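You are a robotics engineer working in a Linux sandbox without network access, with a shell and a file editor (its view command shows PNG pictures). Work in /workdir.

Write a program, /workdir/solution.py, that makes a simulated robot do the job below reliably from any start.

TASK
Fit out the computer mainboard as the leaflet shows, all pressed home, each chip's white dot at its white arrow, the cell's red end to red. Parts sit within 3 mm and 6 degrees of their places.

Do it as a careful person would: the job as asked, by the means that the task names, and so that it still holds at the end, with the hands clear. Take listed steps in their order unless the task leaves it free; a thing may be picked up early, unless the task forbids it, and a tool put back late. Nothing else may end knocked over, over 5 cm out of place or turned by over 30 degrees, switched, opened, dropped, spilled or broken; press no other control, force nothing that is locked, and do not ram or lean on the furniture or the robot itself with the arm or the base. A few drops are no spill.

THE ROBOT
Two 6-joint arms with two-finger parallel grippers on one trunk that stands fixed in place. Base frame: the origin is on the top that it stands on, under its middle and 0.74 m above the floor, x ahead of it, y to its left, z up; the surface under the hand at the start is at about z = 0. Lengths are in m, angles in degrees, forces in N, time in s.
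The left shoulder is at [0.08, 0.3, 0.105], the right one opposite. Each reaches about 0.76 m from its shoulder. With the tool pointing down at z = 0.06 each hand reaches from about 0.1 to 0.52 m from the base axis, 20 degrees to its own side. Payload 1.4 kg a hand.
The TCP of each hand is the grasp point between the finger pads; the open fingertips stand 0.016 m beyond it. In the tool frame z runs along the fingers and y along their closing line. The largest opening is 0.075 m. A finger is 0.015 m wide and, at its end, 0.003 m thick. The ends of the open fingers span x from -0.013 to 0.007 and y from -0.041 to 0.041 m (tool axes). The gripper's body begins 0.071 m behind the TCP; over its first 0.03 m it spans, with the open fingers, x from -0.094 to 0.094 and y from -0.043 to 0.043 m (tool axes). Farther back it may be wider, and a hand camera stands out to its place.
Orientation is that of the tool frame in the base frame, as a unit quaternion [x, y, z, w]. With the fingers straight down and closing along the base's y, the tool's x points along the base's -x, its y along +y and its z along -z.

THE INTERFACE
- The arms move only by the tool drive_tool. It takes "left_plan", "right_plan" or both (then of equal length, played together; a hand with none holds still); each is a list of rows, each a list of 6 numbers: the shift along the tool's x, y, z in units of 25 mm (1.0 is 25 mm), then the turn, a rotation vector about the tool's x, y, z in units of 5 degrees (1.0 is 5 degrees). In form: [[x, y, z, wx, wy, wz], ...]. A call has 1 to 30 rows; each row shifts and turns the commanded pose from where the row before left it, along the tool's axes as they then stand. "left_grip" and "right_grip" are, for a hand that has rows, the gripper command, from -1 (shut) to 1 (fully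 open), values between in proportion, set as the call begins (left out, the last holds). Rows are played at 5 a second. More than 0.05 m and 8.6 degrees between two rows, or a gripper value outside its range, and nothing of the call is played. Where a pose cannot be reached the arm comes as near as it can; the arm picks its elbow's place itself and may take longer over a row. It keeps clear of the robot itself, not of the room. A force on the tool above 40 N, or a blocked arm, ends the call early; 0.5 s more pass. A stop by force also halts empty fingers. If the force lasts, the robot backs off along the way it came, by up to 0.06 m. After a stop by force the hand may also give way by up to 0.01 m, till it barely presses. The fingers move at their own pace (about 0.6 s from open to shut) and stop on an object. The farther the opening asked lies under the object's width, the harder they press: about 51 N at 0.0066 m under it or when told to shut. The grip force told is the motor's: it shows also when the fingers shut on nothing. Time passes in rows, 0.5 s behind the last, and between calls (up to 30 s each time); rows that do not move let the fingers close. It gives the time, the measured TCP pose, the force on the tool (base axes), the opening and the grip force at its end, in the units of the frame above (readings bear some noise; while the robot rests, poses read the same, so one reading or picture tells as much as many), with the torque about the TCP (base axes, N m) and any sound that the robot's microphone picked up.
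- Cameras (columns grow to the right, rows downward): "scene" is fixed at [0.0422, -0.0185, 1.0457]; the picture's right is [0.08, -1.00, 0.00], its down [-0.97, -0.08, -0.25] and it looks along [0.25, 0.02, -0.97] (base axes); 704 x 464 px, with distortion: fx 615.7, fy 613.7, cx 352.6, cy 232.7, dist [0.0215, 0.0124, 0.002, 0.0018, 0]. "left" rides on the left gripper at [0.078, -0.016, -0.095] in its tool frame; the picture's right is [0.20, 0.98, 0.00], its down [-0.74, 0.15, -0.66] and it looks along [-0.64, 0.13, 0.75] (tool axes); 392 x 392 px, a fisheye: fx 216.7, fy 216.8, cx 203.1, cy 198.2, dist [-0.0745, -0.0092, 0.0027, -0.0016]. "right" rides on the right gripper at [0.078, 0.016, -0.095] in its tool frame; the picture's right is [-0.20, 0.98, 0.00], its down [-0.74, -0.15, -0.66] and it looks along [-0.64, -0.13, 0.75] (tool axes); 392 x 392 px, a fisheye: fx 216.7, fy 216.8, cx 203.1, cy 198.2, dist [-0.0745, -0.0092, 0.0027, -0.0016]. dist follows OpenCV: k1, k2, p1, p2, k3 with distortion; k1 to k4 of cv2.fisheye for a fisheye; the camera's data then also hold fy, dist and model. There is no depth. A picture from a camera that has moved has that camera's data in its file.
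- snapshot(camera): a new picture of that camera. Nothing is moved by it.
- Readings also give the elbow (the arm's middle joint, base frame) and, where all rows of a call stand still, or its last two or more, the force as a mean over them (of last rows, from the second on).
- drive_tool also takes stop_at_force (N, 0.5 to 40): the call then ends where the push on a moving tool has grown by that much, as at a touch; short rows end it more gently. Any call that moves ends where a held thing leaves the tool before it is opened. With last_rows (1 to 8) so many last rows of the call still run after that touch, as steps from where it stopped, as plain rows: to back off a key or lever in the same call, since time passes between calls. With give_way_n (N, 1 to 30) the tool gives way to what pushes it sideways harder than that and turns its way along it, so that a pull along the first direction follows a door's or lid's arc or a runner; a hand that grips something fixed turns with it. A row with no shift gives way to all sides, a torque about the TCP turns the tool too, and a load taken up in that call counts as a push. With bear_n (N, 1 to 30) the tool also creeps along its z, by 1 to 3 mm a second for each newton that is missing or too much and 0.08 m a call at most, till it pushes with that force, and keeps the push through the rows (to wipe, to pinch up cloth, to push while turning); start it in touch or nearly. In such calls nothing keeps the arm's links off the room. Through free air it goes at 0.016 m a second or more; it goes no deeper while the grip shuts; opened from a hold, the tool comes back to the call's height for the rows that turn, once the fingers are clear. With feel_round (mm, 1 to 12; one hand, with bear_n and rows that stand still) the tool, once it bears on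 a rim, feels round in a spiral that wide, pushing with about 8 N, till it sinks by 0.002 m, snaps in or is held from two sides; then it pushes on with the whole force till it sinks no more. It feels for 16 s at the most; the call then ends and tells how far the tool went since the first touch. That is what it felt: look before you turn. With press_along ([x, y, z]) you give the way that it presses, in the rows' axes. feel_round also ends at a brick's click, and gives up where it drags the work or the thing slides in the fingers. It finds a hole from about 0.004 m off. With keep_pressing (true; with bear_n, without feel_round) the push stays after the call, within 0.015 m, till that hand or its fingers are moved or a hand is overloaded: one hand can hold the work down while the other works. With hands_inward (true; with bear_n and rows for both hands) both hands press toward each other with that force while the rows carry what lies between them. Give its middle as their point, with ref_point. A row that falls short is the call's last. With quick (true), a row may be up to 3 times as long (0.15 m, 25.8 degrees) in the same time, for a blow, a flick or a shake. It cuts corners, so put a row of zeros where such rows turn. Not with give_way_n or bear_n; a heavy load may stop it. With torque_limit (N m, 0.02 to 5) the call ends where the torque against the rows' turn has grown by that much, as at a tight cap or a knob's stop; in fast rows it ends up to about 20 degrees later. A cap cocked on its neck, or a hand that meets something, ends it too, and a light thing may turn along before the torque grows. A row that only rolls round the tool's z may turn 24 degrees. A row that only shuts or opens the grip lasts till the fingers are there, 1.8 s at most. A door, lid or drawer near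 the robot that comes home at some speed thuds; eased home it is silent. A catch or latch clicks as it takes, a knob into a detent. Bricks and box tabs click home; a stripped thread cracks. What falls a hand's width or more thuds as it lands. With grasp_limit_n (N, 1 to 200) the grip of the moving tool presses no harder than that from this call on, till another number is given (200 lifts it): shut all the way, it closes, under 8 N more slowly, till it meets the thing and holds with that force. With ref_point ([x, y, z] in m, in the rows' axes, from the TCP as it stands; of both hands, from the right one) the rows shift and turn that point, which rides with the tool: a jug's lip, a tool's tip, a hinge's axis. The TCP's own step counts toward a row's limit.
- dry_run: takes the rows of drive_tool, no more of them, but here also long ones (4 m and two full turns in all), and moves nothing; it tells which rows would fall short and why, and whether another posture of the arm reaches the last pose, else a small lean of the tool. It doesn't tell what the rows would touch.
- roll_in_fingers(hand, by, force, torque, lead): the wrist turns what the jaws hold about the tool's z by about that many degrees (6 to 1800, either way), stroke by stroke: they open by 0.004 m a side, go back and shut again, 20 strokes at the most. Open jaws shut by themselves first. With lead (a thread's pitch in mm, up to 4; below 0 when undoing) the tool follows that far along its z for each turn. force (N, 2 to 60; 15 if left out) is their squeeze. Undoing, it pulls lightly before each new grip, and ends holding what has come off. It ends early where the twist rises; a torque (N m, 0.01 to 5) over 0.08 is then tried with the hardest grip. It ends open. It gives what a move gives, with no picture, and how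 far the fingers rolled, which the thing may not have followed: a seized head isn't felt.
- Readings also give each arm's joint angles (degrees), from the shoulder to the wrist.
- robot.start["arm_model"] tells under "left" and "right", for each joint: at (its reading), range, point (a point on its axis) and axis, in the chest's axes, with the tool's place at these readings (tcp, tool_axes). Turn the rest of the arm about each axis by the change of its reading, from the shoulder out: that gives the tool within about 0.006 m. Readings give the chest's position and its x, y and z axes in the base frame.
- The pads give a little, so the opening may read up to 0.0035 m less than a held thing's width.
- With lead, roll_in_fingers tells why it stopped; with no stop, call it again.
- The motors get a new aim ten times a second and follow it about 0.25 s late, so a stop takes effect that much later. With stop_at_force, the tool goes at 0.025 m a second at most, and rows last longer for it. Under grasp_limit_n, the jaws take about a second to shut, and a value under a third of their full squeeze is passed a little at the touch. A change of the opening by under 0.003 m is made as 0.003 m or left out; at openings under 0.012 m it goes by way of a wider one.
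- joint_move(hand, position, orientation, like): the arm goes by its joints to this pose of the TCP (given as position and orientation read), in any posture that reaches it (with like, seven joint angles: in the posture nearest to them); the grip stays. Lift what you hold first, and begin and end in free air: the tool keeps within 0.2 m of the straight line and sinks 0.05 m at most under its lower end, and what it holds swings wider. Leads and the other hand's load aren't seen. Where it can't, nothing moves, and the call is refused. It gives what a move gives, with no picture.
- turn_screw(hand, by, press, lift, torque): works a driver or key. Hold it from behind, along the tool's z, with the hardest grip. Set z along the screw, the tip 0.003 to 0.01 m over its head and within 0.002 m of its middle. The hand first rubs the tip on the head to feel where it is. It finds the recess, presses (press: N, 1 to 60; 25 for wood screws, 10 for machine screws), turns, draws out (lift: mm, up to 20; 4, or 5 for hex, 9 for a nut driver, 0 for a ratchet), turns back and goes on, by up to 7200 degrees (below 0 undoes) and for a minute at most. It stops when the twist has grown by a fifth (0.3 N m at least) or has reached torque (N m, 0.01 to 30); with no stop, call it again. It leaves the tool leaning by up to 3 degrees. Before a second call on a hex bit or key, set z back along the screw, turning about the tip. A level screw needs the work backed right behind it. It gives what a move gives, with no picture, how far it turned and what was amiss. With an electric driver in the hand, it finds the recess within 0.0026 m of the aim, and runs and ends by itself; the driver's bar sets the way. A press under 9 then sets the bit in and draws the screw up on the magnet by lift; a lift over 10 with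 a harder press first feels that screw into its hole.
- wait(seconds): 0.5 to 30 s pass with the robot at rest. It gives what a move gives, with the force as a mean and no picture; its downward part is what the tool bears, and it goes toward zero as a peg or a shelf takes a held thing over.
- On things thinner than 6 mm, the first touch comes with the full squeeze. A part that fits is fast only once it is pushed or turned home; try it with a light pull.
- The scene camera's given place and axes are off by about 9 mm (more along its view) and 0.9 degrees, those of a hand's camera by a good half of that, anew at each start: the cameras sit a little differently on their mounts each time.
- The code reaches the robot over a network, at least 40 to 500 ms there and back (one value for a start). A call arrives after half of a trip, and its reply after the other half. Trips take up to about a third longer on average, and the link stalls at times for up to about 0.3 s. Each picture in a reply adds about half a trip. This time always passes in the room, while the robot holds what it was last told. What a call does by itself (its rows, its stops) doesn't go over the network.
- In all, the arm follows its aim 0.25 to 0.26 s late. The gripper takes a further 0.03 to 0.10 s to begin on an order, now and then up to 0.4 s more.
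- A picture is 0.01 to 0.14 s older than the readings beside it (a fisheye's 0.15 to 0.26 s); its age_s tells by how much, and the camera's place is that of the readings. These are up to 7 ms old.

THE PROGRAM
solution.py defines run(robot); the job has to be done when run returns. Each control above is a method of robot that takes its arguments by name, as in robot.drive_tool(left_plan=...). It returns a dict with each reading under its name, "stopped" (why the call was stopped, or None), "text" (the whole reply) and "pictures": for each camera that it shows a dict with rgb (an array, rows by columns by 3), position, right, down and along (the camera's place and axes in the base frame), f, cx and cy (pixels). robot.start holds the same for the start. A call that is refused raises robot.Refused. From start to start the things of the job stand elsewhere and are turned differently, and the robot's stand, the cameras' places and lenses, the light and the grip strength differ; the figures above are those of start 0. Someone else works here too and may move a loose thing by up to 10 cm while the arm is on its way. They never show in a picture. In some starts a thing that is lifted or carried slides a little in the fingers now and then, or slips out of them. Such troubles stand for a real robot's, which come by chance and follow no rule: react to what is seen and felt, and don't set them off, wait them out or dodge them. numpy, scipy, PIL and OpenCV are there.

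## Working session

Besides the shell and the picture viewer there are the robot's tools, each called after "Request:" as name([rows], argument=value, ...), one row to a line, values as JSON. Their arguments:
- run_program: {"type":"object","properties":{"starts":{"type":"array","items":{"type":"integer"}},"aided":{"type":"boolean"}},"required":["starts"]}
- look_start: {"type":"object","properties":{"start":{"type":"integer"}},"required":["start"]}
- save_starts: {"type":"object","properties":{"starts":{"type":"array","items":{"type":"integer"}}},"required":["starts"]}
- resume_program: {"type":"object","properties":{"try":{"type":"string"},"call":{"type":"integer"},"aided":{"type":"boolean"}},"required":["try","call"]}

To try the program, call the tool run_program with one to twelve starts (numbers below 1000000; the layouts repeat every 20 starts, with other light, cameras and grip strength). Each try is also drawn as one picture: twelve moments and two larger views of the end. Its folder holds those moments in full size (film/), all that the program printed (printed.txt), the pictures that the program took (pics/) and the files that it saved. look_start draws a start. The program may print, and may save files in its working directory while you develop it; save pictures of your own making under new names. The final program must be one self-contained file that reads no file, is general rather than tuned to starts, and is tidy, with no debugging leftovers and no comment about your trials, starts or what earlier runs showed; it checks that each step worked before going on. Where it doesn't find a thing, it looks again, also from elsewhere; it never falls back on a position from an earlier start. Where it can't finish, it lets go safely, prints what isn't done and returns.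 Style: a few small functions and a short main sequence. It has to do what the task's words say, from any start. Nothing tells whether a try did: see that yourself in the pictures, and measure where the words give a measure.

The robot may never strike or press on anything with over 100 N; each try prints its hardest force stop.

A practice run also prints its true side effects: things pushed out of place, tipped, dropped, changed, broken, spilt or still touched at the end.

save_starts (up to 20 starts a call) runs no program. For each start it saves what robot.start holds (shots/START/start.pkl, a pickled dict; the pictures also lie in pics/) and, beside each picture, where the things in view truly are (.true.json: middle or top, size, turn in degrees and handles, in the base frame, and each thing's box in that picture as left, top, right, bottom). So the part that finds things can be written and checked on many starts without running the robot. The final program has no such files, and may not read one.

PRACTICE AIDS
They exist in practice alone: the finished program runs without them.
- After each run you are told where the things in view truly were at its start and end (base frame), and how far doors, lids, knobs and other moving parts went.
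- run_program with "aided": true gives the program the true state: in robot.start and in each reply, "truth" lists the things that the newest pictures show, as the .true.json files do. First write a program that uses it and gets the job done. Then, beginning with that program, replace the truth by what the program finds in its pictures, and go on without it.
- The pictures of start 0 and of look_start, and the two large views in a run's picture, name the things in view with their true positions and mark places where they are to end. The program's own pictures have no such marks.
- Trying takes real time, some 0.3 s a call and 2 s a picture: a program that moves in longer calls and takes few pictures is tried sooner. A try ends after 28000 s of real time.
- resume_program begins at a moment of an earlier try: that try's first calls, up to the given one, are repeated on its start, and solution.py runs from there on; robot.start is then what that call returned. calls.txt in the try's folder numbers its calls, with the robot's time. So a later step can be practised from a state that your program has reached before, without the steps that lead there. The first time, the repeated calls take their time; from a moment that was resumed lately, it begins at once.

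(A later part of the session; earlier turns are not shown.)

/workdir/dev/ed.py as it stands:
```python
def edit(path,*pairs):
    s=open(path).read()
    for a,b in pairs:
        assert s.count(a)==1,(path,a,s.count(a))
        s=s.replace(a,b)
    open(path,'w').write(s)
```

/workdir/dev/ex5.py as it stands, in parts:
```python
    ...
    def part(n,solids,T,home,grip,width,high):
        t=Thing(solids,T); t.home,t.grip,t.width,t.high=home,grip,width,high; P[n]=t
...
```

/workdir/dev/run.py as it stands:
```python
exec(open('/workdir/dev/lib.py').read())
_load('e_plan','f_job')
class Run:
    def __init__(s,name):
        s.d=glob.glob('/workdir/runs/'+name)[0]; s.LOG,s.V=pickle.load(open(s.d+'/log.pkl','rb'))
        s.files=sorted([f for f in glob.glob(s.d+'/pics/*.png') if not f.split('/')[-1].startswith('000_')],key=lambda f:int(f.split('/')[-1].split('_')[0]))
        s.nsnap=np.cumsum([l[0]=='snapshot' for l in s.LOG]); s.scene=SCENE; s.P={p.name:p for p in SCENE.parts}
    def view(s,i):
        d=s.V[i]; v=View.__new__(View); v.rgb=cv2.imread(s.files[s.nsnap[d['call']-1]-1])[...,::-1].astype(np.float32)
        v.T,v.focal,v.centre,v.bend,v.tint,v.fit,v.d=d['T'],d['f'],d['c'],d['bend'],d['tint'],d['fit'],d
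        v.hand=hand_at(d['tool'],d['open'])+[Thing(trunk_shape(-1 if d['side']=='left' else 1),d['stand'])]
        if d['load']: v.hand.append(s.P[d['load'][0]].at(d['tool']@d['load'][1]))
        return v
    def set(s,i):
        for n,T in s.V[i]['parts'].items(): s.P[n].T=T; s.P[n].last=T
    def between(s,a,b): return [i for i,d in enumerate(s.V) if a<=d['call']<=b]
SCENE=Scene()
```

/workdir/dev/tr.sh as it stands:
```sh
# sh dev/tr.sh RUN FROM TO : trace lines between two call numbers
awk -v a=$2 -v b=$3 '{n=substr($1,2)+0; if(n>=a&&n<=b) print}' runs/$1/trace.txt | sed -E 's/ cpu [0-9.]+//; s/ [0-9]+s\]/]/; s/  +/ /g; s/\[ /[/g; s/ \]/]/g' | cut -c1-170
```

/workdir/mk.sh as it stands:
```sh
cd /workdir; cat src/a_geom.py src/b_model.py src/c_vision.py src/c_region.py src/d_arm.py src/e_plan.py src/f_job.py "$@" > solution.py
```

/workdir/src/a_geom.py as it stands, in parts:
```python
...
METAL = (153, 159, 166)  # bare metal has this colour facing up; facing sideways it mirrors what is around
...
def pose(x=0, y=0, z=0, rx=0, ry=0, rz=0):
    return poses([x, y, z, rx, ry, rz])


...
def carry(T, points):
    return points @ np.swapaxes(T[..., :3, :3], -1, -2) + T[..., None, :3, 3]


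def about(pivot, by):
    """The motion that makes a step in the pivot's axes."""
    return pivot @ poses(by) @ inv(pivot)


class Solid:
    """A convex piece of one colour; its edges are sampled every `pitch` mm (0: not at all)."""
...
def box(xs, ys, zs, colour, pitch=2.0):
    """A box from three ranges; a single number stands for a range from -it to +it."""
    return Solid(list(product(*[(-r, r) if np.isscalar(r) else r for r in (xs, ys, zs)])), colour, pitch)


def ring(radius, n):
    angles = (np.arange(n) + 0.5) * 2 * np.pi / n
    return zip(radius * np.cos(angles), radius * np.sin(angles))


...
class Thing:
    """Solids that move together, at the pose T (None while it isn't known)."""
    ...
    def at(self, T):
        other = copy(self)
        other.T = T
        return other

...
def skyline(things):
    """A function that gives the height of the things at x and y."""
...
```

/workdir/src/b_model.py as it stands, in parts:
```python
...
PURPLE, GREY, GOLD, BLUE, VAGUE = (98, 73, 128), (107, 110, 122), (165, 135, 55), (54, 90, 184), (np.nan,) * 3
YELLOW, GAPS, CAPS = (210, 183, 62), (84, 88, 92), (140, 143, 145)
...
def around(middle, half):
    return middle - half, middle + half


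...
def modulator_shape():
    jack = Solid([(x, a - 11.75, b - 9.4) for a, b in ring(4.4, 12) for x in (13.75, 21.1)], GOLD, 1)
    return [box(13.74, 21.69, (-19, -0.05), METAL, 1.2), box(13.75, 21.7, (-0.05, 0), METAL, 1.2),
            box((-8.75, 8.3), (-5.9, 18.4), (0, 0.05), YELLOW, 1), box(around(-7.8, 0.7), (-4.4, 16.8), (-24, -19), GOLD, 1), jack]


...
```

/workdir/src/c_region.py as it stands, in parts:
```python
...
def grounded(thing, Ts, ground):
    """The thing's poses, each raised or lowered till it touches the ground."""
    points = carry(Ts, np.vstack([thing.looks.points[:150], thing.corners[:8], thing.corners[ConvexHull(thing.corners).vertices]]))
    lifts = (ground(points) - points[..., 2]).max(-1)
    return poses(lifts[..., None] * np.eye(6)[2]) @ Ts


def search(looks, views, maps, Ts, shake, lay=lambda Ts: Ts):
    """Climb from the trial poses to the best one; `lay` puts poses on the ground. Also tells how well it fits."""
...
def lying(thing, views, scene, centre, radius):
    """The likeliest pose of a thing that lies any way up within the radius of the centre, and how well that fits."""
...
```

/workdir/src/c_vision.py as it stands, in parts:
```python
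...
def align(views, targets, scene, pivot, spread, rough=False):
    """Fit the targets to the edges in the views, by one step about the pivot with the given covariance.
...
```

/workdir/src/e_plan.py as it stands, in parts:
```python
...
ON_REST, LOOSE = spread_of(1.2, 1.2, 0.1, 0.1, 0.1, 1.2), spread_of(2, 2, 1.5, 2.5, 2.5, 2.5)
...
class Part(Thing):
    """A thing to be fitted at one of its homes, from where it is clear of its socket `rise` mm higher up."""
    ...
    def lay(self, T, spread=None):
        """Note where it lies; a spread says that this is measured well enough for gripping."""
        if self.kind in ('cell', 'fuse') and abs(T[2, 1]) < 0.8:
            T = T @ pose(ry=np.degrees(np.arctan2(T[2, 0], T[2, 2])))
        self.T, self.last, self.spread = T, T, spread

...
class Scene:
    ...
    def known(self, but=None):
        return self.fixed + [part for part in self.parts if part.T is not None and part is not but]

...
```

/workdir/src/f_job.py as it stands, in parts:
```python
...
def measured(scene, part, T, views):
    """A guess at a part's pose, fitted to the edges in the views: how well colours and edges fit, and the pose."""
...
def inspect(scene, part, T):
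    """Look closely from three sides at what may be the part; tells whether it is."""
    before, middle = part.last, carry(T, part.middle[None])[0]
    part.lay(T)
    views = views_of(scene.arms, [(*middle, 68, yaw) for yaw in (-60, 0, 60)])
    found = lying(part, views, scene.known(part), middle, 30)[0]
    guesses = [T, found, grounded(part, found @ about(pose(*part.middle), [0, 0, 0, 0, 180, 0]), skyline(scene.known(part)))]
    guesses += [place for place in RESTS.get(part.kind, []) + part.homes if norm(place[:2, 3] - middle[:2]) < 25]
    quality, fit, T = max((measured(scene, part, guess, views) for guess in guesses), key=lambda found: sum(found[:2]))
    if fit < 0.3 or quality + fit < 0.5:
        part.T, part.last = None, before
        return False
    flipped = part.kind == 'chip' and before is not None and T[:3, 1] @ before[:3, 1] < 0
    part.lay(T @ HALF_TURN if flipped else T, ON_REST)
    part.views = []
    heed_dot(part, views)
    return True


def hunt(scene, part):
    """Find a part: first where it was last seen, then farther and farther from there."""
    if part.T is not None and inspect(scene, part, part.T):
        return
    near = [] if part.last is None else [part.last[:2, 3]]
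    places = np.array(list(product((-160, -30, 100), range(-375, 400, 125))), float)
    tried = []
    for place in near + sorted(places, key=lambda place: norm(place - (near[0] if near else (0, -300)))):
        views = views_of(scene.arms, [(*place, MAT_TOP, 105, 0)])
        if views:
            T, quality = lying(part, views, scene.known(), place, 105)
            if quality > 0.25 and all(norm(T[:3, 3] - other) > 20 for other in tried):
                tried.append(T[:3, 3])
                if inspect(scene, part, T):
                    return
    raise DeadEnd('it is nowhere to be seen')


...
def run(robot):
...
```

View /workdir/tmp/m.png

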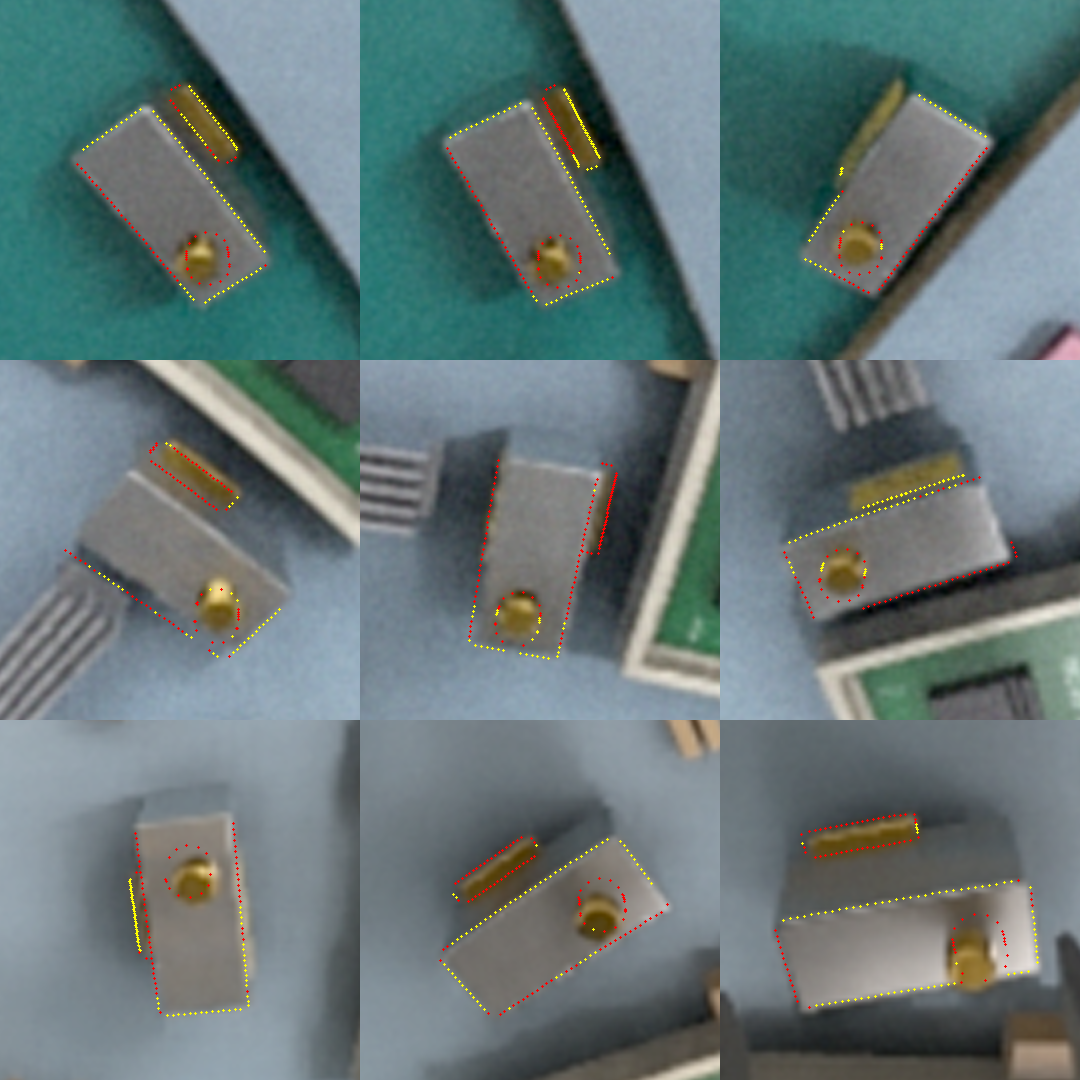

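```bash
cd /workdir && cat > tmp/t11.py <<'E'
exec(open('/workdir/dev/run.py').read())
import re
def shape(h,r,jy,jz,jx,px,pw,p0,p1,pz):
    jack = Solid([(x, a + jy, b + jz) for a, b in ring(r, 12) for x in (13.75, jx)], GOLD, 1)
    return [box(13.74, 21.69, (-h, -0.05), METAL, 1.2), box(13.75, 21.7, (-0.05, 0), METAL, 1.2),
            box((-8.75, 8.3), (-5.9, 18.4), (0, 0.05), YELLOW, 1), box(around(px, pw), (p0, p1), (-pz, -h), GOLD, 1), jack]
G=[]
for name in sorted(glob.glob('runs/01[23]*')):
    R=Run(name[5:]); L=open(R.d+'/trace.txt').read().split('\n')
    for i,l in enumerate(L):
        m=re.search(r'lying modulator \((\S+) (\S+) (\S+) yaw (\S+) tilt (\S+)\) q (\S+)',l)
        if m and 'look' in L[i-1] and 'look' in L[i-2] and 'look' in L[i-3] and float(m.group(5))>55 and float(m.group(6))>0.3 and float(m.group(1))>0 and float(m.group(2))<-150 and len(G)<10:
            ks=[int(re.search(r'look (\d+)',x).group(1)) for x in L[i-3:i]]
            R.set(ks[-1]); p=R.P['modulator']
            if p.T is None: continue
            views=[R.view(k) for k in ks]
            f=lying(p,views,SCENE.known(p),carry(p.T,p.middle[None])[0],30)[0]
            r=measured(SCENE,p,f,views); G.append([views,r[2],[t.at(t.T) for t in SCENE.known(p)]]); print(name,np.round(r[:2],2),carry(r[2],p.middle[None])[0],m.group(5))
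P=dict(h=19,r=4.4,jy=-11.75,jz=-9.4,jx=21.1,px=-7.8,pw=.7,p0=-4.4,p1=16.8,pz=24)
def score(P,keep=False):
    p=Part('m','can',shape(**P),[],5,[]); s=0; out=[]
    for g in G:
        p.lay(g[1]); off,_,fit,cnt=align(g[0],[p],g[2]+[p],p.pivot,LOOSE); s+=fit
        if keep: g[1]=about(p.pivot,off)@p.T; out.append('%.2f z%.1f'%(fit,carry(g[1],np.array([[0,0,-9.]]))[0,2]))
    if keep: print(out)
    return s/len(G)
for rnd,d in enumerate((.7,.5,.3)):
    best=score(P,True)
    for k in P:
        for sg in (-1,1):
            while True:
                Q=dict(P); Q[k]=round(Q[k]+sg*d*(.4 if k=='pw' else 1),2)
                if Q['pw']<.2: break
                s=score(Q)
                if s>best+.002: P,best=Q,s
                else: break
    print(best,P,flush=True)
score(P,True)
E
timeout 570 python tmp/t11.py | cut -c1-220
```

```text
runs/012_start0 [0.51 0.64] [  42.26 -221.19   30.45] 92
runs/012_start3 [0.37 0.47] [  43.13 -204.74   30.8 ] 92
runs/012_start3 [0.35 0.53] [  71.14 -192.77   32.64] 90
runs/013_start17 [0.36 0.53] [  39.26 -389.94   17.48] 89
runs/013_start17 [0.19 0.36] [  59.42 -181.74   36.13] 96
runs/013_start17 [0.17 0.33] [  59.78 -181.91   36.01] 95
runs/013_start17 [0.14 0.35] [  59.49 -182.03   36.64] 96
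runs/013_start17 [0.16 0.4 ] [  60.54 -181.61   34.75] 95
runs/013_start17 [0.13 0.35] [  59.69 -181.87   36.09] 96
runs/013_start17 [0.19 0.37] [  60.2  -181.35   34.41] 95
['0.63 z34.3', '0.47 z26.8', '0.53 z28.9', '0.53 z13.4', '0.36 z32.6', '0.36 z32.3', '0.39 z32.7', '0.43 z31.0', '0.45 z31.1', '0.38 z30.7']
0.5215879795690868 {'h': 18.3, 'r': 4.4, 'jy': -11.75, 'jz': -8.7, 'jx': 21.1, 'px': -8.5, 'pw': 0.98, 'p0': -3.7, 'p1': 15.4, 'pz': 24}
['0.75 z35.3', '0.51 z26.1', '0.55 z28.1', '0.55 z12.5', '0.49 z31.9', '0.47 z32.0', '0.44 z31.6', '0.49 z30.4', '0.51 z30.6', '0.44 z30.1']
0.5419600826665968 {'h': 18.3, 'r': 3.9, 'jy': -11.75, 'jz': -8.7, 'jx': 21.1, 'px': -8.5, 'pw': 0.98, 'p0': -3.7, 'p1': 15.4, 'pz': 24.5}
['0.80 z35.1', '0.50 z26.1', '0.56 z28.2', '0.56 z12.8', '0.50 z31.4', '0.53 z31.2', '0.46 z30.7', '0.52 z30.3', '0.52 z30.5', '0.47 z29.6']
0.5419600826665968 {'h': 18.3, 'r': 3.9, 'jy': -11.75, 'jz': -8.7, 'jx': 21.1, 'px': -8.5, 'pw': 0.98, 'p0': -3.7, 'p1': 15.4, 'pz': 24.5}
['0.80 z35.0', '0.50 z26.1', '0.56 z28.2', '0.56 z12.9', '0.45 z31.1', '0.53 z31.1', '0.46 z30.4', '0.51 z30.2', '0.52 z30.4', '0.48 z29.4']
```

```bash
cd /workdir && sh dev/tr.sh 013_start19 630 668 | cut -c1-150; echo; sh dev/tr.sh 013_start11 505 520 | cut -c1-150
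```

```text
[631] look 108 r [181. -398. 58.] corr [0.3 -0.3 0.4 0. -0.1 -0.1] fit 0.61 
[631] recheck [-0.11 0.19 -0. 0. 0. 0.38] ['0.75/49', '0.74/49'] q [-0.11]
[633] look 109 r [181. -398. 37.] corr [0.1 0.2 -0.4 -0. -0. 0.1] fit 0.61 
[633] recheck [-0.16 0.11 0. 0. 0. 0.19] ['0.79/48', '0.79/48'] q [-0.17]
[634] settle n=1 [-0.01 0.58 -0.61 0.05 -0.12 -0.2]
[646] settle n=12 [0.44 -0.6 2. -0.05 -0.18 -0.01]
[649] picked o 65.7
[650] TROUBLE the fingers missed it
[650] ===== heat sink
[652] look 110 r [177. -382. 76.] corr [-0.2 -0.3 0.2 -0. 0. 0.1] fit 0.83 
[654] look 111 r [168. -390. 75.] corr [-0.1 0.4 -0.2 0.1 -0. -0.1] fit 0.95 
[656] kit (-3.8 1.7 0.0 yaw -0 tilt 0) 0.54
[656] look 112 r [179. -372. 76.] corr [0.1 0.2 0.1 0. -0. 0.] fit 0.39 
[656] lying heat sink (184.3 -392.1 9.8 yaw -113 tilt 87) q 0.49
[656] measured q 0.16 0.83/159 (184.2 -395.7 9.6 yaw 67 tilt 89)
[656] measured q 0.45 0.92/181 (185.6 -392.5 9.4 yaw -113 tilt 89)
[656] measured q 0.02 0.83/154 (184.1 -396.0 9.5 yaw -113 tilt 91)
[656] inspect True 0.83/154 (185.6 -392.5 9.4 yaw -113 tilt 89)
[656] PLAN heat sink right from (182.1 -400.7 9.6 yaw -113 tilt 89) to (100.6 -187.4 23.6 yaw -78 tilt 90) w 57 slant 1/2 yaw -78 tip -14.1
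[659] look 113 r [187. -386. 60.] corr [0. 0.2 -0.1 0.1 -0. 0.] fit 0.63 
[659] recheck [-0.08 0.07 0. 0. 0. 0.2] ['0.96/69', '0.97/70'] q [0.64]
[661] look 114 r [184. -387. 35.] corr [-0.2 0. -0.1 -0. 0. 0.] fit 0.63 
[661] recheck [0.08 -0.06 0. 0. 0. 0.33] ['0.91/64', '0.94/66'] q [0.58]
[662] settle n=1 [-0.6 0.28 -0.23 -0.08 -0.12 -0.18]

[505] look 83 r [53. -66. 92.] corr [0.3 0.3 0.1 -0.1 -0. -0.1] fit 0.76 
[505] quality cell [0.43]
[505] ===== modulator
[507] look 84 r [154. -257. 84.] corr [-0.4 0.1 0.1 0.1 0.1 0.1] fit 0.72 
[509] look 85 r [149. -274. 81.] corr [0.1 0.5 0.5 -0. -0.1 0.1] fit 0.76 
[511] kit (-3.5 0.7 0.0 yaw 1 tilt 0) 0.43
[511] look 86 r [157. -289. 82.] corr [-0.8 0.2 -0.6 -0.3 0. -0.1] fit 0.49 
[511] lying modulator (166.1 -279.8 16.2 yaw -119 tilt 13) q 0.48
[511] measured q 0.49 0.73/511 (166.7 -279.0 16.4 yaw -115 tilt 16)
[511] measured q 0.52 0.73/511 (166.9 -279.3 16.3 yaw -113 tilt 16)
[511] measured q -0.14 0.34/96 (165.5 -275.4 21.7 yaw -118 tilt 166)
[511] inspect True 0.34/96 (166.9 -279.3 16.3 yaw -113 tilt 16)
[511] PLAN modulator right from (171.6 -275.6 27.3 yaw -113 tilt 16) to (58.7 -195.8 38.0 yaw -98 tilt 0) w 43 slant 31/36 yaw -98 tip -11.9
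[513] kit (-0.4 1.3 0.0 yaw 0 tilt 0) 0.32
[513] look 87 r [174. -280. 47.] corr [-0.7 0.1 0.3 -0.3 -0. 0.1] fit 0.38 
[513] recheck [0.9 -2.33 -0.01 0. -0. 0.68] ['0.37/141', '0.37/141'] q [0.53]
[513] picked o 53.7
[514] TROUBLE out of the right arm's reach
[514] ===== modulator
[514] PLAN modulator right from (172.5 -277.9 27.3 yaw -113 tilt 16) to (102.2 -178.2 41.0 yaw -57 tilt 12) w 28 slant 30/32 yaw 33 tip -7.9
[516] look 88 r [169. -273. 71.] corr [0.1 -0.4 0.3 0.1 0. -0.] fit 0.72 
[516] recheck [-0.45 1.83 -0.04 0.01 0.01 -0.81] ['0.73/180', '0.75/173'] q [0.5]
[518] look 89 r [169. -272. 52.] corr [-0. -0.1 0.2 0. -0. -0.] fit 0.73 
[518] recheck [0.28 0.1 0. 0.01 0.01 1.13] ['0.77/148', '0.84/155'] q [0.45]
[519] settle n=1 [0.15 -0.08 0.21 0.08 -0.22 -0.41]
```

```bash
cd /workdir && python - <<'E'
exec(open('dev/ed.py').read())
edit('src/b_model.py',
('''(x, a - 11.75, b - 9.4) for a, b in ring(4.4, 12)''','''(x, a - 11.75, b - 8.8) for a, b in ring(4, 12)'''),
('''box(13.74, 21.69, (-19, -0.05), METAL, 1.2)''','''box(13.74, 21.69, (-18.4, -0.05), METAL, 1.2)'''),
('''box(around(-7.8, 0.7), (-4.4, 16.8), (-24, -19), GOLD, 1)''','''box((-9.3, -7.4), (-3.8, 15.6), (-24, -18.4), GOLD, 1)'''))
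edit('src/f_job.py',
('''    guesses = [T, found, grounded(part, found @ about(pose(*part.middle), [0, 0, 0, 0, 180, 0]), skyline(scene.known(part)))]
''','''    turned_over = found @ about(pose(z=part.faces[0].middle[2]), [0, 0, 0, 0, 180, 0])
    guesses = [T, found, grounded(part, turned_over, skyline(scene.known(part)))]
'''),
('''    tried = []
''','''    decoys = []
'''),
('''        if views:
            T, quality = lying(part, views, scene.known(), place, 105)
            if quality > 0.25 and all(norm(T[:3, 3] - other) > 20 for other in tried):
                tried.append(T[:3, 3])
                if inspect(scene, part, T):
                    return
''','''        for _ in range(2 * len(views)):
            T, quality = lying(part, views, scene.known() + decoys, place, 105)
            if quality < 0.25:
                break
            if inspect(scene, part, T):
                return
            decoys.append(Thing([Solid(part.corners, VAGUE, 0)], T))
'''))
E
sh mk.sh dev/wrap.py
```

```text
(no output)
```

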